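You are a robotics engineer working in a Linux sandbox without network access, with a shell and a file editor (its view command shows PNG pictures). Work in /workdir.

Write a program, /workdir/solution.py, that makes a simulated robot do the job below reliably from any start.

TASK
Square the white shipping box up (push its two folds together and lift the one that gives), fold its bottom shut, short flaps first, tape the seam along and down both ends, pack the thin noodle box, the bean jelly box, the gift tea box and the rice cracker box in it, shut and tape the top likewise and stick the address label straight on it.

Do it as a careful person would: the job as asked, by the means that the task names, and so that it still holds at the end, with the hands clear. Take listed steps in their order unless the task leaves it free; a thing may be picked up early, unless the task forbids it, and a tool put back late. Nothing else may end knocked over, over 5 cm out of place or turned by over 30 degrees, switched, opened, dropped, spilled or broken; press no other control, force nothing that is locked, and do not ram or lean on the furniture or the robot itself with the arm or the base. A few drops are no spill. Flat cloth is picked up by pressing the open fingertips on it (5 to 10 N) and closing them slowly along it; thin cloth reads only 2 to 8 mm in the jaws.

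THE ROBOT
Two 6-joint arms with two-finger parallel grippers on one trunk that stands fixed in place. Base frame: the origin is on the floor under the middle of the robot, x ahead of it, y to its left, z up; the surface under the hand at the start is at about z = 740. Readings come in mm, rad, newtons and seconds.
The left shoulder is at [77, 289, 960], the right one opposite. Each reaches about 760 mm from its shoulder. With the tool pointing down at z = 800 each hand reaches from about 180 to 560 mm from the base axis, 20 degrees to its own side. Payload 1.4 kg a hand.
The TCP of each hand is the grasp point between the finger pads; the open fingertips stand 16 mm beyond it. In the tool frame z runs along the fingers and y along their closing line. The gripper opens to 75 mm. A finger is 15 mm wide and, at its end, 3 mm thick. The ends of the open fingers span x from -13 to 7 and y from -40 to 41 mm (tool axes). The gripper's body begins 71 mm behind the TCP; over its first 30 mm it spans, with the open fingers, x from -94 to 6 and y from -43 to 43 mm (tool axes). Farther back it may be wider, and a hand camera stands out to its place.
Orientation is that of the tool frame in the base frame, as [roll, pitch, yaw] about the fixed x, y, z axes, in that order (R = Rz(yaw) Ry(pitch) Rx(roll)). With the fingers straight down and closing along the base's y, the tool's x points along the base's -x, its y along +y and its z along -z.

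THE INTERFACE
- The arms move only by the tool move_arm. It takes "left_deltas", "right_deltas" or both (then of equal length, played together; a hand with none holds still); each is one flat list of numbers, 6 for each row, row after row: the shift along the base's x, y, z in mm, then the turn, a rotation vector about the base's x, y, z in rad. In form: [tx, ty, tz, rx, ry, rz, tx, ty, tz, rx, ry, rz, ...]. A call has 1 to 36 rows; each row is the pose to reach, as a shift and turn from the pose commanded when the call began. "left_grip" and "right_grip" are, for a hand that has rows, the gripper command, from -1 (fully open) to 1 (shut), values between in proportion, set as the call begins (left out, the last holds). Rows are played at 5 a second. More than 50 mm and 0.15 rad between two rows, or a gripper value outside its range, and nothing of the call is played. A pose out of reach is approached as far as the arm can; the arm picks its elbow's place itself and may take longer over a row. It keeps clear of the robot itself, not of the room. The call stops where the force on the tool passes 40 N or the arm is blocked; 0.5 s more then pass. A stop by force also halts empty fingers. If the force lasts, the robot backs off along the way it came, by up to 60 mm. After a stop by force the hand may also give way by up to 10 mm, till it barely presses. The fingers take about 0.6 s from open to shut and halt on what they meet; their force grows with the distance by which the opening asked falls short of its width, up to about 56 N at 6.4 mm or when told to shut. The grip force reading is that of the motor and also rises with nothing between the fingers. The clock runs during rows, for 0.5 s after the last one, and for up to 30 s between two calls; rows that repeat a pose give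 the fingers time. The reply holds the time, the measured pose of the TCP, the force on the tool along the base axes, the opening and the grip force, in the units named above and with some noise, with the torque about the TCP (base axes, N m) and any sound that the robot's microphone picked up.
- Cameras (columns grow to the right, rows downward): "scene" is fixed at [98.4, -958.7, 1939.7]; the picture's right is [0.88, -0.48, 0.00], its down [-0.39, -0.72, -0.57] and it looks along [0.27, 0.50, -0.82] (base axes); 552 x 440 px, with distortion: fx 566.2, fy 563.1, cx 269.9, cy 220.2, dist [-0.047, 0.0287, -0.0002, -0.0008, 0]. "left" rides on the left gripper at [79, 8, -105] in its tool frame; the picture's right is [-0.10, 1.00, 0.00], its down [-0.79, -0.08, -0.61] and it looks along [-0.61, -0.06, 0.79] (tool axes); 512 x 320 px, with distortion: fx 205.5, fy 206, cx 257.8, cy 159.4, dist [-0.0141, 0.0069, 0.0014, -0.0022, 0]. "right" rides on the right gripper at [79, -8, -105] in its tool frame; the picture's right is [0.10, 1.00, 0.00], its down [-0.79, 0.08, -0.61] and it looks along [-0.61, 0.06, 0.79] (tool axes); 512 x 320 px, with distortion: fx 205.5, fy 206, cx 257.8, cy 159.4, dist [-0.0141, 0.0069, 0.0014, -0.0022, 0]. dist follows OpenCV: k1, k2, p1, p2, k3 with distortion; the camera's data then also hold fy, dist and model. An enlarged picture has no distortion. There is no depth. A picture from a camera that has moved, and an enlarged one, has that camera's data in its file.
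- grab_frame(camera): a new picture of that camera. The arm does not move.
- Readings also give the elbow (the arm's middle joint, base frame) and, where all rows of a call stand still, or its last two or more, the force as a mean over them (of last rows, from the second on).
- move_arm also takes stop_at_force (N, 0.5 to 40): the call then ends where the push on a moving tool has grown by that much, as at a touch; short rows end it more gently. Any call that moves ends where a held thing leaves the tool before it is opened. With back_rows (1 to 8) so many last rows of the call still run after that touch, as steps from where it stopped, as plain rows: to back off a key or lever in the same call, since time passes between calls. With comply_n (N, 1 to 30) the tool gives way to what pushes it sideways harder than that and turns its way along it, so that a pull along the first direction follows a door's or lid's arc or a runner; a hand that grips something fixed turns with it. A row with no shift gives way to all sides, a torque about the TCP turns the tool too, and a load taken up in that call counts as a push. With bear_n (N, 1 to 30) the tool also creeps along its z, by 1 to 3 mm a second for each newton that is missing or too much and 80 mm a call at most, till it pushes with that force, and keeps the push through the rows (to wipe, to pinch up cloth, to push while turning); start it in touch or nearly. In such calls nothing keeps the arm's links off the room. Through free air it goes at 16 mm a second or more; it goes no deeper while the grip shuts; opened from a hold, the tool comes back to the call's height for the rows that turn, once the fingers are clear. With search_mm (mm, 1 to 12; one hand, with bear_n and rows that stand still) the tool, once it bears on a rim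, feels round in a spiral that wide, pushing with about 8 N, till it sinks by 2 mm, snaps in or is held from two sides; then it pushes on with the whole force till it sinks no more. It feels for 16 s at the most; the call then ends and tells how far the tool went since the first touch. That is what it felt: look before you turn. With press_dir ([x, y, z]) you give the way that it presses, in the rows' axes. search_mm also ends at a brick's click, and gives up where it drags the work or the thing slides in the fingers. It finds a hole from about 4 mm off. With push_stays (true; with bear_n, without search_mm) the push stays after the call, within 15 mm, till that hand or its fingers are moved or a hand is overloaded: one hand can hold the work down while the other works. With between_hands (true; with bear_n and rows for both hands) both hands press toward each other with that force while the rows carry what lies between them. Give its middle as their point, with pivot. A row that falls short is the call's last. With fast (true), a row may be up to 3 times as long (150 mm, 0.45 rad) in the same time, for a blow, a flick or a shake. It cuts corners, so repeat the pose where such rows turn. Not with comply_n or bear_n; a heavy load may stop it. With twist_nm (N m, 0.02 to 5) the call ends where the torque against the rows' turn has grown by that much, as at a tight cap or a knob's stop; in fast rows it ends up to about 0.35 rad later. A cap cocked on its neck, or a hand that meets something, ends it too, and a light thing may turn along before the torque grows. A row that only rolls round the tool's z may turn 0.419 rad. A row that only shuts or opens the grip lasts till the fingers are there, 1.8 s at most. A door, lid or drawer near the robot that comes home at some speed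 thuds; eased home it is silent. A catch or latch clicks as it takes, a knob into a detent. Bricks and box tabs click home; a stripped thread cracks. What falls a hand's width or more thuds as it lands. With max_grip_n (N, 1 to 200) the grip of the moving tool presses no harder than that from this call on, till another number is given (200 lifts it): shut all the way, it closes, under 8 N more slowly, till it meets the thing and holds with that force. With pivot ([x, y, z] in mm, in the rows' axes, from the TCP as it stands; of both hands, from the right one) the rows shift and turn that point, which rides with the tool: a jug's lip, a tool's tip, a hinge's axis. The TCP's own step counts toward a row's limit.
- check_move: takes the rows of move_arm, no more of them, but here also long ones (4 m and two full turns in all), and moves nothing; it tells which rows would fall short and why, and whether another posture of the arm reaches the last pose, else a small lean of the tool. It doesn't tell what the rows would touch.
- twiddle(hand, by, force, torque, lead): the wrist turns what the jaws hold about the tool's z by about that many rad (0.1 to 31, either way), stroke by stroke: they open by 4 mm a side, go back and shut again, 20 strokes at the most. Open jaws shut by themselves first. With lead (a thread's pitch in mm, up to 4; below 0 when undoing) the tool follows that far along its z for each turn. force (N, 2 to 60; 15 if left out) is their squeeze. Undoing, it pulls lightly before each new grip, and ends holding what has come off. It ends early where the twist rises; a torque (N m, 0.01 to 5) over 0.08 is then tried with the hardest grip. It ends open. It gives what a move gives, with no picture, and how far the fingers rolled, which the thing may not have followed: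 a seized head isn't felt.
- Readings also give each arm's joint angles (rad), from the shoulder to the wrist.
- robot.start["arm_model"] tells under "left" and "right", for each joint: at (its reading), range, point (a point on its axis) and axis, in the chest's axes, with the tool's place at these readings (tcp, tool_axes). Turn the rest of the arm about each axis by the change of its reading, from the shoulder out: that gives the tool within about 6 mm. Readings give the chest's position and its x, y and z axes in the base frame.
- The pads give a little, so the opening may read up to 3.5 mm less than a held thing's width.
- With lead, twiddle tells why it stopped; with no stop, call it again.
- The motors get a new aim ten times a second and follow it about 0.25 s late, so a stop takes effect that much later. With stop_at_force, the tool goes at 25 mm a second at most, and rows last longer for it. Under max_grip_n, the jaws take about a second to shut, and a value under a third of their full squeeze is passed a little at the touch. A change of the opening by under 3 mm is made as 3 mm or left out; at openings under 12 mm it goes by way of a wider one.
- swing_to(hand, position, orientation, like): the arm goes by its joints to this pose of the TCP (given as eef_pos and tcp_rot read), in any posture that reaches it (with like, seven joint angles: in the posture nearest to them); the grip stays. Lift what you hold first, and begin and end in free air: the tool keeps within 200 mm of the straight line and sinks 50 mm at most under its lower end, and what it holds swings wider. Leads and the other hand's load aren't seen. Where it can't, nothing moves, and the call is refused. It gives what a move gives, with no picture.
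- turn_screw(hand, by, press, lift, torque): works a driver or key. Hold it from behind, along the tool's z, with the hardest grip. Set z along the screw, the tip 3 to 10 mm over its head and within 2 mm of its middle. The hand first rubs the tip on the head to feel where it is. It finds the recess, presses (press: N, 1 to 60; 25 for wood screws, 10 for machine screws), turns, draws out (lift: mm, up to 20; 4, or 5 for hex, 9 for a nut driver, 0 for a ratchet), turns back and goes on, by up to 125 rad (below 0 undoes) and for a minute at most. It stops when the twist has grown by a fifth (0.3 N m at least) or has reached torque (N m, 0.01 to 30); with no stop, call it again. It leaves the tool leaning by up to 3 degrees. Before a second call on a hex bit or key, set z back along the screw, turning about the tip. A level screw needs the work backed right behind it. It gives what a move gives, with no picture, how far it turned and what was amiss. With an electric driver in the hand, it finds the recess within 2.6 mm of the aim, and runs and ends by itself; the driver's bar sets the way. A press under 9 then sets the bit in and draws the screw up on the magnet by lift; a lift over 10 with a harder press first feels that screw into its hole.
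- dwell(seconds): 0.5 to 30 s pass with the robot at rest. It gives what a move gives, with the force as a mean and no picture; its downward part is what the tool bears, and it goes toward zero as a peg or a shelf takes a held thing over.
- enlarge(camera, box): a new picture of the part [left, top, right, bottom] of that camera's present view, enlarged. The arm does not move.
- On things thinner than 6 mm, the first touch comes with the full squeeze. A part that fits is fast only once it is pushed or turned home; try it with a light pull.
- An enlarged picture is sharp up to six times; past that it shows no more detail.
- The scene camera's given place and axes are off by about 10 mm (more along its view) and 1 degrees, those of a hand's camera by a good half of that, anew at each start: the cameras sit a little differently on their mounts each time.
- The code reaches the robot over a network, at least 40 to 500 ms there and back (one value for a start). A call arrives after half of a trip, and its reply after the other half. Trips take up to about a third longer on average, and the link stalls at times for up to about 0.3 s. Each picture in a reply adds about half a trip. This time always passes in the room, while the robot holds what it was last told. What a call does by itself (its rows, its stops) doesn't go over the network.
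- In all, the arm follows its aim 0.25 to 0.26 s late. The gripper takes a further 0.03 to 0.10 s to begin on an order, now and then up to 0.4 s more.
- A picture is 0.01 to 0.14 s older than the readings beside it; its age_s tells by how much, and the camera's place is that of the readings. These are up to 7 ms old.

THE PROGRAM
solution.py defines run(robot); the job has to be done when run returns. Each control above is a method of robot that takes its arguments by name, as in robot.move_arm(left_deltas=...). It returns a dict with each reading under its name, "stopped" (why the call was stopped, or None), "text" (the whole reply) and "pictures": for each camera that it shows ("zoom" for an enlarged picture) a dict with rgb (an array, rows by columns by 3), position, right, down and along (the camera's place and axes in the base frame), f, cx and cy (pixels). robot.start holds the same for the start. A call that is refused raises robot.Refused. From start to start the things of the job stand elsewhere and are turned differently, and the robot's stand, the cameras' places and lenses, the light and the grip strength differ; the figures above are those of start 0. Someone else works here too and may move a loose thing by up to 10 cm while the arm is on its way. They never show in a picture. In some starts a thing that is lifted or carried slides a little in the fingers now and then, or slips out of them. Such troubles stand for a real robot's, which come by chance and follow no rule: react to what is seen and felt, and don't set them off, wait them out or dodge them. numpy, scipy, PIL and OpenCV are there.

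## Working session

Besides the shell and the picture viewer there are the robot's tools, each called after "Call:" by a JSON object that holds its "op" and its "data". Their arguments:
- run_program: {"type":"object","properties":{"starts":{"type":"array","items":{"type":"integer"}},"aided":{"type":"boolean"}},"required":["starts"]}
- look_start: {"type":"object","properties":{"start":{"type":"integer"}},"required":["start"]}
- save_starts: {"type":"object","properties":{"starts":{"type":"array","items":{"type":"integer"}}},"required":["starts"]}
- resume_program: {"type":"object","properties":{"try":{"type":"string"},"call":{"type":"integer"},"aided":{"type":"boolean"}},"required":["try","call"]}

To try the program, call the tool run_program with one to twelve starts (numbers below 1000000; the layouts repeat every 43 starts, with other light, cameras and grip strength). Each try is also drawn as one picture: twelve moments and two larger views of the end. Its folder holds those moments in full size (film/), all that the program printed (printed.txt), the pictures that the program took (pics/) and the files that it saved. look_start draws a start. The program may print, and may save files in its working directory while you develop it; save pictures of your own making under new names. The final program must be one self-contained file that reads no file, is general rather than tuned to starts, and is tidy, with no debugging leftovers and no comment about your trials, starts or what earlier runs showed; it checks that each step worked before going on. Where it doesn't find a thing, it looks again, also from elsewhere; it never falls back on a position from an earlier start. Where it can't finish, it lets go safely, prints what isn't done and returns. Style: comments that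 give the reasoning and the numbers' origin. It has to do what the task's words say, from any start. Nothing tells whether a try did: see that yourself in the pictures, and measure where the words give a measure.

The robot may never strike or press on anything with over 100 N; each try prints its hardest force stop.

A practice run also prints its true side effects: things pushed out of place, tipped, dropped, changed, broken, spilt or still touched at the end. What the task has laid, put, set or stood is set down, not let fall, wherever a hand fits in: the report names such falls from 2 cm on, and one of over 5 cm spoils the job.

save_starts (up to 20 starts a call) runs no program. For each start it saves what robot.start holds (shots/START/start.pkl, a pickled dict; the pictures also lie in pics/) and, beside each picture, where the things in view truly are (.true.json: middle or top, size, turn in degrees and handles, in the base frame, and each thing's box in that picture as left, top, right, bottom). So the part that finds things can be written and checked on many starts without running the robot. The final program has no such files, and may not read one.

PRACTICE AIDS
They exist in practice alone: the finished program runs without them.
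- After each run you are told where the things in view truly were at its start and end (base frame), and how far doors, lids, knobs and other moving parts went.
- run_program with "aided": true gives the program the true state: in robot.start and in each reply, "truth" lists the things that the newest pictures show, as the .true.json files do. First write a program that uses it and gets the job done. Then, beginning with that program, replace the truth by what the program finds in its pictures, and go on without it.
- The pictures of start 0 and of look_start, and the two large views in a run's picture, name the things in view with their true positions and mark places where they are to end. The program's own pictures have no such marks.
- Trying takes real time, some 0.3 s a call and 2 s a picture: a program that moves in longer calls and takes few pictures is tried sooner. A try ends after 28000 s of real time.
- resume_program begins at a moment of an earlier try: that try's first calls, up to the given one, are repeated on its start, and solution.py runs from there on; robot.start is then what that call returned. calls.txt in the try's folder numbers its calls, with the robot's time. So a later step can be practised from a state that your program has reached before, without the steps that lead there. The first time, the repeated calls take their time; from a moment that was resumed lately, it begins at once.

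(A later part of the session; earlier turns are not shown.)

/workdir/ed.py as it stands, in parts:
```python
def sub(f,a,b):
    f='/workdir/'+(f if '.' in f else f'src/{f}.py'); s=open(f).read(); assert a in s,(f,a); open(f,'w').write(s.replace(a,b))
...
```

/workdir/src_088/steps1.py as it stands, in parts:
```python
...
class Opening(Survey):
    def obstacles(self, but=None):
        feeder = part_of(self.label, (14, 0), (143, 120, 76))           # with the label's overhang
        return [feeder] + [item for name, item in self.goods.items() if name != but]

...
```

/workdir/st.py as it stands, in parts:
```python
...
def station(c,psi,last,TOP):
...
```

```bash
cd /workdir && cat src/steps1.py
```

```text
from survey import *

LONG, WIDE = 240.0, 170.0           # the carton between its creases; the card adds 3.5 mm all round
SIDE = {'left': -1, 'right': 1}


def gun_blocks(pose):
    return [part_of(pose, (-90, -18), (128, 22, 45)), part_of(pose, (38, 9), (100, 100, 58)), part_of(pose, (110, -25), (88, 75, 58))]


def halfway(gun, target):
    """The gun is turned late on its way, so that its nose first gets clear of what it lay beside."""
    return np.r_[(gun[:2] + target[:2]) / 2, gun[2] + wrap(target[2] - gun[2]) / 5]


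def apart(some, others):
    return min(min(a.distance(b.outline()).min(), b.distance(a.outline()).min()) for a in some for b in others)


def poking(toward, lean, swing=0.0):
    """Fingers leaning `lean` degrees, their tips' edge level, pointing `toward` but turned `swing` degrees away from the robot."""
    away = cross(Z, toward) * np.sign(cross(Z, toward)[0])
    ahead = cosd(swing) * toward + sind(swing) * away
    return tool(sind(lean) * ahead - cosd(lean) * Z, sind(swing) * toward - cosd(swing) * away)


# The outline of the shut fingers: points on their four edges, from the tip up (tool axes).
SHUT_FINGERS = np.array([(x, s * (3 + 0.33 * d), -d) for d in range(0, 50, 2) for s in (-1, 1)
                         for x in (6, -np.interp(d, [0, 24, 38, 52], [7, 22, 33, 50]))])


def against(p, n, R, edge):
    """The pose in which the shut fingers, their tip as high as p, touch a wall over p; it faces n and ends at the height `edge`."""
    points = SHUT_FINGERS @ R.T
    points = points[points[:, 2] <= edge - p[2]]
    depth = points @ n
    return by_tip(p - points[depth < depth.min() + 1].mean(0) * [1, 1, 0], R)


def raised(pose, by):
    return pose[0] + by * Z, pose[1]


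class GunHold:
    """A grip on the gun's handle, `along` mm from the gun's middle, the fingers leaning toward the roll."""
    WEIGHT, CENTRE, ROLLER = 4.7, vec(22, -3, 29), vec(141.5, -50.5, 29)

    def __init__(self, along, lean, camera):
        self.grip = vec(along, -18, 29)
        self.axes = tool(sind(lean) * X - cosd(lean) * Z, camera * X)          # the tool's axes in the gun's

    def in_tool(self, point):
        return (point - self.grip) @ self.axes

    def lying(self, gun, up=0.0, tilt=0.0):
        """The hand's pose at a gun that lies on the table."""
        G = turn(Z, gun[2])
        return vec(gun[0], gun[1], TABLE + up) + G @ self.grip, G @ turn(X, tilt) @ self.axes

    def rolling(self, roller, backward, lean, push=0 * Z):
        """The hand's pose with the roller at this point and the gun upright, its top leaning away from `backward`."""
        down = -cosd(lean) * Z - sind(lean) * backward
        side = cross(-Z, backward)
        R = np.c_[down, cross(side, down), side] @ self.axes
        return roller - R @ self.in_tool(self.ROLLER), R, push


# Only with the camera toward the roll do the wrist's limits allow taping; the gun has to be parked to suit that grip.
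TAPING = GunHold(-53, 18, 1)


class Opening(Survey):
    def obstacles(self, but=None):
        feeder = part_of(self.label, (14, 0), (143, 120, 76))           # with the label's overhang
        return [feeder] + [item for name, item in self.goods.items() if name != but]

    def outward(self, h, p, lean, x=None):
        """Fingers leaning away from the arm's foot, which lengthens its reach."""
        ahead = unit((p - self.arm[h].base) * [1, 1, 0])
        return tool(sind(lean) * ahead - cosd(lean) * Z, -ahead - Z if x is None else x)

    def spare(self, h, pose, blocks, gap=0.0):
        """How far the arm stays from the blocks with its hand at this pose, or swinging from one pose to another."""
        ends = [self.arm[h].posture(end)[0] for end in (pose if isinstance(pose, list) else [pose])]
        balls = np.vstack([part for q in np.linspace(ends[0], ends[-1], 8 * len(ends) - 7) for part in self.arm[h].parts(q, gap)[:7]])
        return min((block.distance(balls[:, :3]) - balls[:, 3]).min() for block in blocks)

    def in_reach(self, h, pose):
        """A pose in free air, shifted toward the arm's foot or away from it as far as its reach demands."""
        inward = unit((self.arm[h].base - pose[0]) * [1, 1, 0])
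        inward *= 1 if np.hypot(*(pose[0] + pose[1] @ WRIST - self.arm[h].base)[:2]) > 330 else -1
        options = []
        for by in range(0, 200, 10):
            shifted = pose[0] + by * inward, pose[1]
            room = min(self.room(h, [shifted]), 0.1)
            options.append((room - by / 2000, shifted))                 # a shift that gains next to nothing is not made
            if room == 0.1:
                break
        return max(options, key=lambda option: option[0])[1]

    def above(self, h, pose, height):
        return self.in_reach(h, raised(pose, TABLE + height - pose[0][2]))

    def lane(self, h, pose, height):
        """The way straight up from a pose to this height, bent toward the arm's foot only where its reach demands."""
        return [self.above(h, pose, z) for z in np.linspace(pose[0][2] - TABLE, height, 5)[1:]]

    def back_off(self, h):
        """From wherever it is, the hand lets go, draws back along its fingers and rises over the things near it."""
        if np.abs(self.joints(h) - np.radians(WATCH[h])).max() < 0.2:
            return
        p, R = self.pose(h)
        if h == 'right' or self.slant is None:
            self.move(**{h: (p, R)}, hold=3, grip={h: max(-1, 1 - (self.gap(h) + 12) / 37.5)}, max_grip_n=200)
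        back = self.in_reach(h, (p - 45 * R[:, 2], R))
        height = self.box.size[2] + 55 if self.box and self.box.distance(p) < 120 else 0
        self.move(**{h: [back, self.above(h, back, max(back[0][2] - TABLE, height, 150))]}, speed=60)

    def recover(self):
        """After trouble: what a hand still carries is put back, and both hands come to rest."""
        for h in HANDS:
            if h in self.held:
                self.grip(h, 1, 8)                                      # gently shut jaws take a second to show that they are empty
            if h in self.held and self.gap(h) < 10:                     # the gun's handle and the goods are over 20 mm thick
                self.lost = self.held.pop(h)[0]
                self.fallen.add(self.lost)
                self.arm[h].load, self.arm[h].works_at = (0.0, 0 * Z), TIP * Z
            if h in self.held:
                self.move(**{h: self.in_reach(h, raised(self.pose(h), 50))}, speed=60)
                self.held[h][1]()
            self.back_off(h)
        self.rest()

    # ------------------------------------------------------------ making room

    def choose_station(self):
        """Where the carton is worked on: near the table's edge, clear of the things on the left, and in the left arm's reach."""
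        def merit(station):
            things = self.obstacles()
            turning = min(block.distance(vec(*station[:2], TABLE)) for block in things) - 152       # half the carton's diagonal
            spare = min(apart([flat_block(station)], things) - 5, turning - 10, self.left_lean(station)[1])
            return min(spare, 20) - abs(station[1] + 235) / 8 - station[0] / 8

        nearest = np.clip(self.edge + 115, 400, 450)
        stations = [vec(x, y, -90) for x in (nearest, nearest + 20) for y in range(-295, -210, 10)]
        self.station = max((s for s in stations if np.linalg.norm(s[:2] - self.arm['left'].base[:2]) < 685), key=merit)

    def choose_parking(self):
        """A pose for the gun, right of the carton and of the hand at its fold, in which the taping grip can take it."""
        keep_off = [flat_block(self.flat), part_of(self.station, (115, 0), (476, 274, 14))]
        spots = []
        for out in range(430, 521, 15):
            for bearing in range(-76, -39, 3):
                for yaw in bearing + vec(70, 76, 84):
                    grip = self.arm['right'].base + turn(Z, bearing) @ (out * X)
                    gun = np.r_[(grip - turn(Z, yaw) @ TAPING.grip)[:2], yaw]
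                    if gun[0] + 22 > self.edge + 35:                    # its weight well on the table
                        spots.append((min(apart(gun_blocks(gun), keep_off), 35) - abs(bearing + 55) / 3 - abs(out - 460) / 8, gun))
        for _, gun in sorted(spots, key=lambda spot: -spot[0]):
            if self.room('right', [TAPING.lying(gun, up) for up in (0, 45)]) > 0.14:
                return gun
        raise Trouble('there is no place to park the tape gun')

    def take_gun(self, hold, tilt=0.0):
        """Grips the gun where it lies. Returns False if it is not as expected, so that the caller plans anew."""
        at = lambda up: hold.lying(self.gun, up, tilt)
        self.swing(right=self.above('right', at(0), 150), hold=1, grip={'right': -0.7})
        before, self.gun = self.gun, self.find_gun(self.look('right'), self.gun)
        if np.abs(wrap(self.gun - before)).max() > 10:
            return False
        self.move(right=at(45))
        self.settle(right=at(45))
        self.move(right=at(2), speed=50)
        self.grip('right', 1, 6, max_grip_n=200)
        if not 14 < self.gap('right') < 28:                             # the handle is 22 mm thick
            self.grip('right', -0.7)
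            self.move(right=at(60))
            return False
        self.arm['right'].load = (hold.WEIGHT, hold.in_tool(hold.CENTRE))
        self.held['right'] = 'gun', lambda: self.bring_gun(hold, self.gun)
        return True

    def bring_gun(self, hold, gun):
        self.swing(right=self.above('right', hold.lying(gun), 175))
        self.lay_gun(hold, gun)

    def lay_gun(self, hold, gun):
        self.move(right=hold.lying(gun, 22))
        self.settle(right=hold.lying(gun, 22), within=3, tries=1)
        self.move(right=hold.lying(gun, 2), speed=40)
        self.arm['right'].load, self.arm['right'].works_at = (0.0, 0 * Z), TIP * Z
        self.move(right=hold.lying(gun, 1))
        self.gun = gun
        del self.held['right']
        self.grip('right', -0.7)
        self.move(right=[hold.lying(gun, 45), self.above('right', hold.lying(gun), 150)], hold=1)

    def gun_route(self, targets):
        """The first of the targets to which one grip brings the gun, or else a place where it lies turned part of the way; and that grip."""
        short = wrap(targets[0][2] - self.gun[2])
        stages = [np.r_[(self.home + self.parking)[:2] / 2, self.gun[2] + np.sign(short) * by] for by in (100, 70, 40) if by < abs(short)]
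        best = -np.inf, None
        for group in (targets, stages):
            for tilt, target, camera, lean in product((0, -6, -12, -18, 6, 12, 18), group, (-1, 1), (0, 15, 30, 43, -15)):
                hold = GunHold(-72, lean, camera)
                way = [hold.lying(self.gun, 0, tilt), hold.lying(self.gun, 45, tilt), hold.lying(halfway(self.gun, target), 24), hold.lying(target, 45), hold.lying(target)]
                room = self.room('right', way)
                if room > best[0] and self.box:
                    room = min(room, self.spare('right', way[0], [self.box], 64) / 50)
                if room >= 0.1:
                    return target, hold, tilt
                best = max(best, (room, (target, hold, tilt)), key=lambda option: option[0])
        return best[1]

    def shift_gun(self, targets):
        """Carries the gun, just off the table, to the first of the targets that is in reach."""
        at = lambda target: np.linalg.norm(self.gun[:2] - target[:2]) < 15 and abs(wrap(self.gun[2] - target[2])) < 6
        if self.lost == 'gun':
            self.gun, self.lost = self.find_gun(self.look_aside()), None
        if at(targets[0]):
            return
        for _ in range(6):
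            target, hold, tilt = self.gun_route(targets)
            self.note('shift gun', self.gun, target, hold.axes[:, 2], hold.axes[0, 0], tilt)  #dev
            if self.take_gun(hold, tilt):
                self.move(right=hold.lying(self.gun, 24, tilt), speed=60)
                self.move(right=hold.lying(halfway(self.gun, target), 24))
                self.lay_gun(hold, target)
                self.gun = self.find_gun(self.look('right'), target)
                self.note('gun lies', self.gun, truth=True)  #dev
                if at(target) and any(target is final for final in targets):
                    return self.rest('right')
        raise Trouble('the tape gun does not go where it should')

    def make_room(self):
        self.choose_station()
        self.parking = self.choose_parking()
        self.shift_gun([self.parking])

    def dragging(self, h, start, shift, others, gap=0.0):
        """The way on which the fingertips, pressed on a thing's top, draw it along; None if there is no room for the hand."""
        end, push = start + shift, 1.5 * unit(shift) - 5 * Z
        for lean in range(0, 57, 8):
            at = lambda p, push=0 * Z: (*by_tip(p, self.outward(h, start, lean)), push)
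            way = [at(start + 30 * Z), at(start + 8 * Z), at(start - 2 * Z, -5 * Z), at(start - 2 * Z, push), at(end - 2 * Z, push), at(end), at(end + 50 * Z)]
            if self.room(h, way, gap) > 0.08 and min(self.spare(h, at(p), others, gap) for p in (start, (start + end) / 2, end)) > 5:
                return way
        return None

    def drag(self, grip, **ways):
        self.swing(**{h: self.above(h, way[0], 150) for h, way in ways.items()}, grip={h: grip for h in ways})
        self.move(**{h: way[0] for h, way in ways.items()})
        self.move(**{h: way[1:] for h, way in ways.items()}, speed=70)

    def left_stop(self, flat, how, off=0.0, up=0.0, push=0.0):
        """The left fingertips at the left fold; on the table they press down, so that they do not ride over it."""
        block = flat_block(flat)
        tip = block.c - (208 + off) * block.u + up * Z
        return (*by_tip(tip, poking(block.u, *how)), push * block.u - (up <= 0) * (2 + push / 5) * Z)

    def left_lean(self, flat):
        """The lean and swing in which the left hand best gets at the left fold, and how far it then stays from other things."""
        options = []
        for how in ((30, 0), (32, 25), (32, 45), (38, 0), (38, 25), (38, 45), (46, 25), (30, -20), (22, 0)):
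            room = self.room('left', [self.left_stop(flat, how, *at) for at in ((10, 25), (-15, 0))])
            spare = min(100 * room, self.spare('left', self.left_stop(flat, how, 10), self.obstacles()))
            options.append((how, min(spare, 20)))
            if spare > 12:
                break
        return max(options, key=lambda option: option[1])

    def next_place(self):
        """Where the flat carton goes next: one that lies crosswise first to where it has room to turn, and then round by stages."""
        block, short = flat_block(self.flat), wrap(self.station[2] - self.flat[2])
        if abs(short) < 36:
            return flat_block(self.station)
        x = np.clip(self.free_to - 260, max(self.edge + 70, 340), self.station[0])      # its corners are 249 mm from its middle
        y = max((y for y in range(-320, -200, 10) if min(thing.distance(vec(x, y, TABLE)) for thing in self.obstacles()) > 262), default=-330)
        there = block.c[0] < x + 10 and abs(block.c[1] - y) < 12
        return Block((x, y, block.yaw + there * np.sign(short) * 30), block.size)

    def drag_flat(self):
        """Draws the flat carton on: with a hand on either side if there is room for the left one, which also turns it."""
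        others, block, place = self.obstacles() + gun_blocks(self.gun), flat_block(self.flat), self.next_place()
        change = np.r_[(place.c - block.c)[:2], wrap(place.yaw - block.yaw)]
        for share, out in product((1, 0.6, 0.3), (175, 140, 100, 70)):
            goal = Block(block.pose + share * change, block.size)
            aside = wrap(-90 - (block.yaw + goal.yaw) / 2)
            aside *= abs(aside) > 30
            ways = {}
            for h in HANDS:
                along, across = SIDE[h] * out * cosd(aside), SIDE[h] * np.clip(out * sind(aside), -105, 105)
                start = block.at(along, across, min(0, along + 35) / 28)                # the upper layer slopes down to the left fold
                ways[h] = self.dragging(h, start, goal.at(along, across) - block.at(along, across), others, 75)
            if all(ways.values()):
                self.note('two', share, out, goal.pose)  #dev
                return self.drag(-1, **ways)
        way = self.dragging('right', block.at(0), np.clip(goal.c - block.c, -25, 25) - 50 * Y, others, 75)
        if not way:
            raise Trouble('no hand gets at the flat carton')
        self.drag(-1, right=way)

    def lay_out(self):
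        """Brings the flat carton to the station."""
        for _ in range(16):
            self.rest()
            views = self.look()
            self.flat = self.find_flat(views)
            if self.check_goods(views):
                self.choose_station()
            miss = self.flat - self.station
            self.note('flat', self.flat, self.station, truth=True)  #dev
            if np.abs(miss[:2]).max() < 16 and abs(wrap(miss[2])) < 6 and self.left_lean(self.flat)[1] > 3:
                return
            self.drag_flat()
        raise Trouble('the flat carton does not slide to the working place')

    # ------------------------------------------------------------ squaring

    def right_fold(self, flat, how, angle, off=0.0, push=0.0, up=0.0):
        """The right fingertips on the right fold when the carton has opened to this angle."""
        block = flat_block(flat)
        steep = np.interp(angle, [2, 70, 90, 110], [1, 35, 60, 75])     # along the diagonal at first, then from above
        out = cosd(steep) * block.u + sind(steep) * Z
        corner = block.c + (38 + WIDE * cosd(angle)) * block.u + (2.5 + WIDE * sind(angle) + up) * Z
        return (*by_tip(corner + off * out, poking(-block.u, *how)), -push * out)

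    def at_folds(self, flat, angle):
        """Brings the hands over the two folds of the carton, which is open to this angle. Returns their poses there, as functions."""
        lean = self.left_lean(flat)[0]
        how = self.choose('right', lambda *how: [self.right_fold(flat, how, a, 12) for a in (angle, 50, 90, 140)],
                          [(20, 0), (20, 15), (22, 30), (26, 45)][:3 if angle < 10 else None], 0.1)
        stop, fold = (lambda *a: self.left_stop(flat, lean, *a)), (lambda *a, **k: self.right_fold(flat, how, *a, **k))
        over = fold(angle, 9, up=85) if angle < 10 else self.right_fold(flat, (26, 45), angle, 9, up=45)
        self.swing(left=self.above('left', stop(10), 110), right=self.in_reach('right', over), grip={'left': 1, 'right': 1})
        self.move(left=stop(10, 20), right=fold(angle, 9, up=12))
        return stop, fold

    def crack_open(self, height):
        """Pushes the two folds together and lifts the right one. Returns the hands' poses, or None if the carton stayed flat.

        height: of the right fingertips over the table. They have to meet the crease itself: 2 mm higher they
        slip over the fold, lower they only push the under layer."""
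        flat = self.flat.copy()
        stop, fold = self.at_folds(flat, 2)
        self.move(left=stop(10, -1), right=fold(2, 9, up=-13), speed=40)
        hover = max(self.tip('left')[2] - TABLE + 2, 0.5)               # leaning fingers would jam if they slid on the table
        crease = self.tip('right')[2] + height
        up = crease - TABLE - 8.4
        for _ in range(8):
            self.move(right=fold(2, 6, up=up), speed=40)
            miss = crease - self.tip('right')[2]
            if abs(miss) < 0.5:
                break
            up += 0.8 * miss
        self.note('crease', crease, _, miss)  #dev
        self.move(left=[stop(10, hover), stop(-17, hover)], speed=20)   # pushes the carton on to the right fingertips
        flat[:2] += 5 * flat_block(flat).u[:2]
        self.move(left=stop(0, -1, 5), right=fold(2, push=5, up=up - 1))
        self.move(left=stop(0, -1, 11), right=fold(5, push=11), hold=1)
        span = lambda: np.linalg.norm(self.tip('right') - self.tip('left'))
        before = span()
        if before > 390:
            self.move(left=[stop(0, -1, push) for push in (22, 22, 22, 11, 11)],
                      right=[fold(a, push=push) for a, push in ((7, 22), (17, 22), (17, 22), (20, 11), (36, 11))], speed=50, hold=1)
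        self.note('span', before, before - span(), truth=True)  #dev
        if 6 < before - span() < 35:                                    # open to 30 degrees, the diagonal is 14 mm shorter
            return stop, fold
        self.move(left=stop(0, -2, 3), right=fold(20 if before > 390 else 10, push=3), speed=60)
        self.move(left=[stop(8, 30), stop(8, 90)], right=[self.in_reach('right', fold(15, 25, up=up)) for up in (0, 70)], speed=50)
        self.rest()
        return None

    def bend_over(self, stop, fold, angle):
        """Bends the carton from this angle on to its stop at 135 degrees; after 8 s there, it springs back to about square."""
        self.move(left=stop(0, -2, 5), right=[fold(a, push=6) for a in np.linspace(angle, 82, 4)], speed=70)
        self.move(left=stop(0, -1, 1), right=fold(93, push=9))
        self.move(left=[stop(12, 15), stop(45, 90), stop(160, 170)])
        self.move(right=[fold(a, push=7) for a in (105, 120, 134)], speed=60, hold=40)
        self.note('over', truth=True)  #dev
        self.move(right=[fold(a, push=push) for a, push in ((120, 4), (105, 2), (97, 0))] + [fold(97, up=25)], speed=50)
        self.move(right=self.above('right', fold(97), 260))
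        self.rest()

    def square(self):
        """Opens the flat carton to a tube."""
        for height in (8.5, 7.7, 9.2, 8.3, 7.0, 10.0):
            if self.box:
                return
            self.lay_out()
            hands = self.crack_open(height)
            if hands:
                self.box = Block(self.flat, TUBE.size)
                return self.bend_over(*hands, 45)
        raise Trouble('the flat carton does not open')

    def square_again(self):
        """Bends a tube that leans back toward flat over once more."""
        angle = min(90 - self.shear, 80)
        stop, fold = self.at_folds(self.box.pose, angle)
        self.move(left=stop(10, 3), right=fold(angle, 9), speed=40)
        self.move(left=stop(-3, 3), speed=20)
        self.bend_over(stop, fold, angle)

    def tumble(self, pinch, high, low, ahead, bias=0.0):
        """Tips the carton a quarter turn away from the robot: pinched off its middle by its ends, it swings by its own weight.

        pinch: across and height of the fingertips; they rise to `high`, go `ahead` of the station and sink to `low`.
        bias: how much higher the right ones take it, which presses a leaning tube toward square."""
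        box, station = self.box, Block(self.station, (0, 0, 0))

        def at(h, how, p, u, off=0.0, push=0.0):
            inward = -SIDE[h] * u
            return (*by_tip(p + SIDE[h] * bias / 2 * Z - (LONG / 2 + 4 + off) * inward, poking(inward, *how)), push * inward)

        start = box.c + pinch[0] * box.v + pinch[1] * Z
        top, end = station.at(0, ahead, high), station.at(0, ahead, low)
        over = lambda p: p * [1, 1, 0] + (TABLE + 200) * Z
        how = {h: self.choose(h, lambda *how: [at(h, how, over(start), box.u, 50), at(h, how, start, box.u), at(h, how, top, station.u),
                                               at(h, how, over(end), station.u, 50)],
                              [(a, s) for s in (0, 20, 35) for a in (38, 46, 54)]) for h in HANDS}
        taking = lambda *a, **k: {h: at(h, how[h], start, box.u, *a, **k) for h in HANDS}
        both = lambda p, *a, **k: {h: at(h, how[h], p, station.u, *a, **k) for h in HANDS}
        self.swing(**{h: self.in_reach(h, at(h, how[h], over(start), box.u, 50)) for h in HANDS}, grip={'left': 1, 'right': 1})
        self.move(**taking(14))
        self.settle(**taking(14))
        self.move(**taking(-6), speed=30)
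        self.move(**taking(push=9.5))
        self.note('pinch', truth=True)  #dev
        self.move(**both(top, push=9.5), speed=60, hold=6)
        self.note('top', truth=True)  #dev
        self.move(**both(end, push=9), speed=30)
        self.move(**{h: [both(end)[h], both(end, 30)[h]] for h in HANDS}, speed=60)
        self.move(**{h: self.in_reach(h, pose) for h, pose in both(over(end), 50).items()})
        self.rest()
        self.box = Block(self.station, box.size)
```

```bash
cd /workdir && python3 - <<'E'
from ed import *
sub('steps1',"x = np.clip(self.free_to - 260, max(self.edge + 70, 340), self.station[0])      # its corners are 249 mm from its middle","x = np.clip(self.free_to - 266, max(self.edge + 70, 340), self.station[0])      # its corners are 249 mm from its middle")
sub('steps1',"for thing in self.obstacles()) > 262), default=-330)","for thing in self.obstacles()) > 266), default=-330)")
sub('steps1',"there = block.c[0] < x + 10 and abs(block.c[1] - y) < 12","there = block.c[0] < x + 17 and abs(block.c[1] - y) < 17        # the soft arms do not drag it by much less")
E
cat src/core.py
```

```text
import re
from itertools import cycle, product

import cv2
import numpy as np
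from scipy.ndimage import gaussian_filter, map_coordinates
from scipy.optimize import least_squares
from scipy.spatial.transform import Rotation

HANDS = ('left', 'right')
X, Y, Z = np.eye(3)
TABLE = 740.0
TIP = 16.0                      # the fingertips stand this far beyond the TCP


class Trouble(Exception):
    """A step did not work and cannot be mended."""


def vec(*a):
    return np.array(a, float)


def unit(v):
    v = np.asarray(v, float)
    return v / np.linalg.norm(v)


def cross(a, b):
    return np.array([a[1] * b[2] - a[2] * b[1], a[2] * b[0] - a[0] * b[2], a[0] * b[1] - a[1] * b[0]])


def sind(a):
    return np.sin(np.radians(a))


def cosd(a):
    return np.cos(np.radians(a))


def wrap(a, period=360.0):
    return (a + period / 2) % period - period / 2


def heading(v):
    return float(np.degrees(np.arctan2(v[1], v[0])))


def rot(axis, angle):
    """Rotation matrix about a unit axis, angle in rad."""
    x, y, z = axis
    c, s = np.cos(angle), np.sin(angle)
    k = 1 - c
    return np.array([[c + x * x * k, x * y * k - z * s, x * z * k + y * s],
                     [y * x * k + z * s, c + y * y * k, y * z * k - x * s],
                     [z * x * k - y * s, z * y * k + x * s, c + z * z * k]])


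def turn(axis, degrees):
    return rot(axis, np.radians(degrees))


def expm(v):
    n = np.linalg.norm(v)
    return np.eye(3) if n < 1e-12 else rot(np.asarray(v) / n, n)


def logm(R):
    v = vec(R[2, 1] - R[1, 2], R[0, 2] - R[2, 0], R[1, 0] - R[0, 1]) / 2
    s, c = np.linalg.norm(v), (np.trace(R) - 1) / 2
    if c < -0.9:
        return Rotation.from_matrix(R).as_rotvec()
    return v if s < 1e-9 else v * np.arctan2(s, c) / s


def tool(z, x=None, y=None):
    """Tool orientation with the fingers along z and its x (or y) as near to the given one as can be."""
    z = unit(z)
    x = cross(y, z) if x is None else np.asarray(x, float)
    x = unit(x - z * (x @ z))
    return np.c_[x, cross(z, x), z]


def by_tip(p, R):
    """TCP pose that puts the fingertips at p."""
    return np.asarray(p, float) - TIP * R[:, 2], R


def between(a, b, s):
    return a[0] + (b[0] - a[0]) * s, expm(s * logm(b[1] @ a[1].T)) @ a[1]


def beads(a, b, radius, step=12):
    """Balls (x, y, z, radius) in a row from a to b."""
    n = max(1, int(np.linalg.norm(np.subtract(b, a)) / step))
    return [(*p, radius) for p in np.linspace(a, b, n + 1)]


# ---------------------------------------------------------------- the arms

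# The hand as balls in tool axes, measured in pictures of it: one finger with its pad at y = 0, and the rest.
FINGER = np.array([ball for z, back, thick in ((14, -5, 3), (5, -13, 6), (-8, -22, 11), (-22, -33, 15), (-36, -50, 20),
                                               (-50, -93, 25), (-62, -93, 25))
                   for y in {1.5, thick - 1.5} for ball in beads((back, y, z), (4, y, z), 1.5)])
PALM = np.array([ball for y in (-33, -11, 11, 33) for ball in beads((-88, y, -76), (-2, y, -76), 9)])
MOTOR = np.array(beads((-44, 0, -105), (-44, 0, -172), 29))
STALK = np.array(beads((-10, 0, -120), (75, 0, -120), 5) + [(84, 0, -120, 17)])
WRIST = vec(-44, 0, -166)                               # where the last two joints' axes meet


def hand_parts(pose, gap):
    finger = FINGER + [0, gap / 2, 0, 0]
    return [np.c_[pose[0] + part[:, :3] @ pose[1].T, part[:, 3]] for part in (finger, finger * [1, -1, 1, 1], PALM, MOTOR, STALK)]


class Arm:
    """Kinematics of one arm: as the motors read it, and as it truly stands."""
    JOINTS = [0, 1, 3, 4, 5, 6]                         # the third reading is a fixed dummy
    MASS = (1.24, 0.85, 0.46, 0.35, 0.7)                # kg, upper arm to gripper: rough, they only scale the sag
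    SAG = np.radians([0, 0.045, 0.03, 0.42, 0.7, 0])    # rad per N m of gravity, measured with the hand cameras

    STIFF = vec(80, 80, 80, 12, 12, 12)                 # N m per rad by which a joint lags its command

    def __init__(self, model, chest):
        self.at = np.array(model['at'])[self.JOINTS]
        self.range = np.array(model['range'])[self.JOINTS]
        self.range[2, 0] = 0.36                         # the elbow, 1 mm short of the full stretch
        self.point = np.array(model['point'])[self.JOINTS] + chest
        self.axis = np.array([unit(a) for a in np.array(model['axis'])[self.JOINTS]])
        self.tcp = np.array(model['tcp']) + chest
        self.axes = Rotation.from_matrix(np.array(model['tool_axes']).T).as_matrix()
        self.base = self.point[0]
        # Joint zeros (6, rad), tilt (2, rad) and shift (3, mm) of the foot, shift (3, mm) and turn (3, rad) of the camera.
        self.error = np.zeros(17)
        self.load = (0.0, np.zeros(3))                  # weight (N) and centre (tool axes) of what the hand holds
        self.works_at = TIP * Z                         # the point (tool axes) with which the hand pushes

    def chain(self, q):
        """TCP, tool axes, and each joint's point and axis for these joint angles."""
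        R, t, points, axes = np.eye(3), np.zeros(3), [], []
        for p, a, d in zip(self.point, self.axis, q - self.at):
            points.append(R @ p + t)
            axes.append(R @ a)
            step = rot(a, d)
            t = t + R @ (p - step @ p)
            R = R @ step
        return R @ self.tcp + t, R @ self.axes, np.array(points), np.array(axes)

    def sag(self, q):
        p, R, points, axes = self.chain(q)
        centres = np.vstack([(points[1:5] + points[2:6]) / 2, p + R @ vec(-40, 0, -100)])
        out = np.zeros(6)
        for i in range(1, 5):
            moment = (centres[i - 1:] - points[i]).T @ self.MASS[i - 1:]
            moment += (p + R @ self.load[1] - points[i]) * self.load[0] / 9.81
            out[i] = self.SAG[i] * (axes[i] @ cross(moment, -Z)) * 9.81e-3
        return out

    def command(self, q, push):
        """The pose to command so that the soft joints stand at q while they bear the load and push with this force."""
        p, R, points, axes = self.chain(q)
        torque = (np.cross(axes, p + R @ self.works_at - points) @ push
                  + np.cross(axes, p + R @ self.load[1] - points) @ Z * self.load[0]) / 1000
        return self.chain(np.clip(q + torque / self.STIFF, self.range[:, 0] + 0.004, self.range[:, 1] - 0.004))[:2]

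    def foot(self, error):
        R = expm(vec(error[6], error[7], 0))
        return self.base - R @ self.base + error[8:11], R

    def true_pose(self, q, error=None, sag=None):
        error = self.error if error is None else error
        p, R = self.chain(q + error[:6] + (self.sag(q) if sag is None else sag))[:2]
        t, F = self.foot(error)
        return F @ p + t, F @ R

    def parts(self, q, gap):
        """The hand's parts, the wrist, the forearm and the upper arm as they truly stand, each as balls."""
        p, R, points, axes = self.chain(q + self.error[:6] + self.sag(q))
        wrist = p + R @ WRIST
        out = axes[4] * np.sign(axes[4] @ (points[4] - wrist))
        links = [beads(wrist + 25 * out, wrist + 52 * out, 32) + beads(wrist + 45 * out, points[3], 35),
                 beads(points[3], points[2], 38, 25), beads(points[2], points[1], 42, 25)]
        t, F = self.foot(self.error)
        return [np.c_[part[:, :3] @ F.T + t, part[:, 3]] for part in hand_parts((p, R), gap) + [np.array(k) for k in links]]

    def off_plate(self, q, gap):
        """How far the hand and the forearm stay from the plate that carries the arms."""
        x, y, z, radius = np.vstack(self.parts(q, gap)[:7]).T
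        return (np.maximum.reduce([x - 170, np.abs(y) - 440, z - 890]) - radius).min()

    def solve(self, pose, q, steps=40):
        """Joint angles for a pose as the motors would read it, and by how much they miss it (mm)."""
        q = np.array(q, float)
        for _ in range(steps):
            p, R, points, axes = self.chain(q)
            miss = np.r_[pose[0] - p, 200 * logm(pose[1] @ R.T)]        # a rad counts as 200 mm, the hand's length
            if miss @ miss < 0.01:
                break
            J = np.vstack([np.cross(axes, p - points).T, 200 * axes.T])
            step = np.linalg.solve(J.T @ J + 30 * np.eye(6), J.T @ miss)
            if q[2] + step[2] < self.range[2, 0]:                       # stretched out: the other joints do their best
                J[:, 2] = 0
                step = np.linalg.solve(J.T @ J + 30 * np.eye(6), J.T @ miss)
                step[2] = self.range[2, 0] - q[2]
            step *= min(1.0, 0.5 / np.abs(step).max())
            new = np.clip(q + step, self.range[:, 0] - 0.3, self.range[:, 1] + 0.3)
            if np.abs(new - q).max() < 1e-4:
                break
            q = new
        return q, float(np.linalg.norm(miss))

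    def readings_for(self, pose, q):
        """Joint readings at which the tool truly has this pose, and the room left (rad; below 0: out of reach)."""
        t, F = self.foot(self.error)
        true, miss = self.solve((F.T @ (pose[0] - t), F.T @ pose[1]), q + self.error[:6])
        q = true - self.error[:6] - self.sag(true)
        room = min((q - self.range[:, 0]).min(), (self.range[:, 1] - q).min())
        return q, room if miss < 1 else min(room, -miss / 200)

    def posture(self, pose):
        """As readings_for, starting from an elbow-up posture that faces the pose."""
        wrist = pose[0] + pose[1] @ WRIST
        swing = np.radians(heading(wrist - self.base)) * self.axis[0, 2]
        return self.readings_for(pose, vec(swing, 0.5, 1.3, 0.7, 1.57, 0))


class Robot:
    """Moves the hands in true coordinates, and keeps track of what they were told."""

    def __init__(self, robot):
        self.robot = robot
        self.now = dict(robot.start)
        self.arm = {h: Arm(robot.start['arm_model'][h], np.array(robot.start['chest position'])) for h in HANDS}
        self.aim = {h: self.joints(h) for h in HANDS}            # commanded joint angles
        self.told = {h: self.read_pose(h) for h in HANDS}        # commanded pose, in the motors' terms
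        self.push = {h: np.zeros(3) for h in HANDS}              # commanded push
        self.unsure = set()                                      # the hands whose commanded pose is known only roughly

    def call(self, name, **args):
        try:
            reply = getattr(self.robot, name)(**args)
        except self.robot.Refused as refusal:
            raise Trouble(str(refusal)) from None
        self.now.update(reply)
        return reply

    def joints(self, h):
        return np.array(self.now[h + '_joint angles'])[Arm.JOINTS]

    def read_pose(self, h):
        return np.array(self.now[h + '_eef_pos']), Rotation.from_euler('xyz', self.now[h + '_tcp_rot']).as_matrix()

    def pose(self, h):
        """Where the TCP truly is."""
        return self.arm[h].true_pose(self.joints(h))

    def goal(self, h):
        """Where the TCP would truly be if it followed its command."""
        return self.arm[h].true_pose(self.aim[h])

    def tip(self, h):
        p, R = self.pose(h)
        return p + TIP * R[:, 2]

    def gap(self, h):
        return self.now[h + '_finger_gap']

    def force(self, h):
        return np.array(self.now[h + '_ft_force'])

    def play(self, tracks, grip=None, **options):
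        """Plays rows of (joint readings, push)."""
        rows = [{h: self.told[h] for h in tracks}]
        for k in range(max(len(t) for t in tracks.values())):
            step = {h: (rows[-1][h], self.arm[h].command(*t[min(k, len(t) - 1)])) for h, t in tracks.items()}
            parts = 1 + int(max(max(np.linalg.norm(a[0] - b[0]) / 48, np.linalg.norm(logm(a[1] @ b[1].T)) / 0.145)
                                for a, b in step.values()))         # a row may be 50 mm and 0.15 rad long
            rows += [{h: between(a, b, (i + 1) / parts) for h, (a, b) in step.items()} for i in range(parts)]
        options.update({h + '_grip': float(value) for h, value in (grip or {}).items()})
        rows, near_misses = rows[1:], 0
        while rows:
            deltas = {h + '_deltas': [float(x) for row in rows[:36] for x in np.r_[row[h][0] - p, logm(row[h][1] @ R.T)]]
                      for h in tracks for p, R in [self.told[h]]}
            reply = self.call('move_arm', **deltas, **options)
            short = re.search(r'out of reach.*?row (\d+).*?short by ([\d.]+) mm and ([\d.]+) rad', reply['text'])
            played = int(short[1]) if short else len(rows[:36])
            self.told.update(rows[played - 1])
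            rows = rows[played:]
            if reply['stopped']:                                    # makes the measured pose the commanded one, for both hands
                self.told = {h: self.read_pose(h) for h in HANDS}
                self.break_off(HANDS, reply['stopped'])
            if short:                                               # ends the call; a near miss does no harm
                self.unsure.update(tracks)
                near_misses += 1
                if float(short[2]) > 8 or float(short[3]) > 0.08 or near_misses > 4:
                    self.break_off(tracks, short[0])
        for h, t in tracks.items():
            self.aim[h], self.push[h] = t[-1]

    def break_off(self, hands, why):
        for h in hands:
            self.aim[h], self.push[h] = self.joints(h), np.zeros(3)
        self.unsure.update(hands)
        raise Trouble(why)

    def make_sure(self, h):
        """In free air: rows count from the commanded pose, so after a broken-off call this sets it outright."""
        if h in self.unsure:
            p, R = self.told[h]
            self.call('swing_to', hand=h, position=p.tolist(), orientation=Rotation.from_matrix(R).as_euler('xyz').tolist(),
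                      like=np.insert(self.aim[h], 2, 0).tolist())
            self.unsure.remove(h)

    def reach(self, h, pose, q=None):
        """Joint readings for a pose, near q if given. A joint may fall 0.06 rad short of what is asked."""
        q, room = self.arm[h].posture(pose) if q is None else self.arm[h].readings_for(pose, q)
        if room < -0.06:
            raise Trouble(f'the {h} hand cannot reach {np.round(pose[0])} ({room:.2f}, {np.round(q, 2).tolist()})')
        return np.clip(q, self.arm[h].range[:, 0] + 0.004, self.arm[h].range[:, 1] - 0.004)

    def room(self, h, poses, gap=0.0):
        """The least room (rad) that the joints have along these poses; 50 mm to the robot's plate count as a rad."""
        arm, q, least = self.arm[h], None, 1.0
        for pose in poses:
            q, room = arm.posture(pose) if q is None else arm.readings_for(pose, q)
            least = min(least, room, arm.off_plate(q, gap) / 50)
            if least < -0.3:
                break
        return least

    def choose(self, h, way, options, enough=0.15):
        """The first of the options for which the poses way(*option) are well in reach, else the one nearest to it."""
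        best = None
        for option in options:
            room = self.room(h, way(*option))
            if room >= enough:
                return option
            if best is None or room > best[0]:
                best = room, option
        return best[1]

    def move(self, left=None, right=None, speed=150, spin=0.6, hold=0, grip=None, **options):
        """Straight lines through poses (place, axes and, if given, a push in N), both hands in step.

        speed is in mm/s and spin in rad/s; a push changes by 12 N a second at most."""
        ways = {h: w if isinstance(w, list) else [w] for h, w in zip(HANDS, (left, right)) if w is not None}
        legs = max(len(w) for w in ways.values())
        for h, w in ways.items():
            w = [(*pose, np.zeros(3))[:3] for pose in w]
            ways[h] = [(*self.goal(h), self.push[h])] + w + [w[-1]] * (legs - len(w))
        tracks = {h: [(self.aim[h], self.push[h])] for h in ways}
        for k in range(legs):
            time = max(max(np.linalg.norm(w[k + 1][0] - w[k][0]) / speed + np.linalg.norm(w[k + 1][2] - w[k][2]) / 12,
                           np.linalg.norm(logm(w[k + 1][1] @ w[k][1].T)) / spin) for w in ways.values())
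            n = max(1, int(np.ceil(time * 5 - 0.05)))               # five rows a second
            for h, w in ways.items():
                for s in np.arange(1, n + 1) / n:
                    q = self.reach(h, between(w[k], w[k + 1], s), tracks[h][-1][0])
                    tracks[h].append((q, w[k][2] + (w[k + 1][2] - w[k][2]) * s))
        self.play({h: t[1:] + t[-1:] * hold for h, t in tracks.items()}, grip, **options)

    def swing(self, left=None, right=None, speed=220, spin=0.7, hold=0, grip=None):
        """Goes to a pose, or to joint angles, by the joints, which gets round the wrist's limits."""
        tracks = {}
        for h, pose in zip(HANDS, (left, right)):
            if pose is None:
                continue
            arm, start, n = self.arm[h], self.aim[h], 4
            end = self.reach(h, pose) if isinstance(pose, tuple) else pose
            while True:
                rows = [arm.chain(start + (end - start) * i / n)[:2] for i in range(n + 1)]
                load = 5 * max(max(np.linalg.norm(a[0] - b[0]) / speed, np.linalg.norm(logm(a[1] @ b[1].T)) / spin)
                               for a, b in zip(rows, rows[1:]))
                if load <= 1:
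                    break
                n = int(n * load) + 1
            tracks[h] = [(start + (end - start) * min(1, (i + 1) / n), np.zeros(3)) for i in range(n + hold)]
        self.play(tracks, grip)

    def settle(self, left=None, right=None, within=1.2, tries=3):
        """In free air: makes up for the joints' friction, which leaves the tool some mm short of its command."""
        want = {h: self.reach(h, p, self.aim[h]) for h, p in zip(HANDS, (left, right)) if p is not None}
        for _ in range(tries):
            miss = {h: np.linalg.norm(self.arm[h].true_pose(q)[0] - self.pose(h)[0]) for h, q in want.items()}
            if max(miss.values()) > 22:                             # far more than friction and a load explain
                raise Trouble('something is in the way of a hand')
            tracks = {h: [(self.aim[h] + np.clip(q - self.joints(h), -0.03, 0.03), np.zeros(3))] for h, q in want.items() if miss[h] > within}
            if not tracks:
                break
            self.play(tracks)

    def grip(self, h, value, rows=4, **options):
        self.play({h: [(self.aim[h], self.push[h])] * rows}, {h: value}, **options)
```

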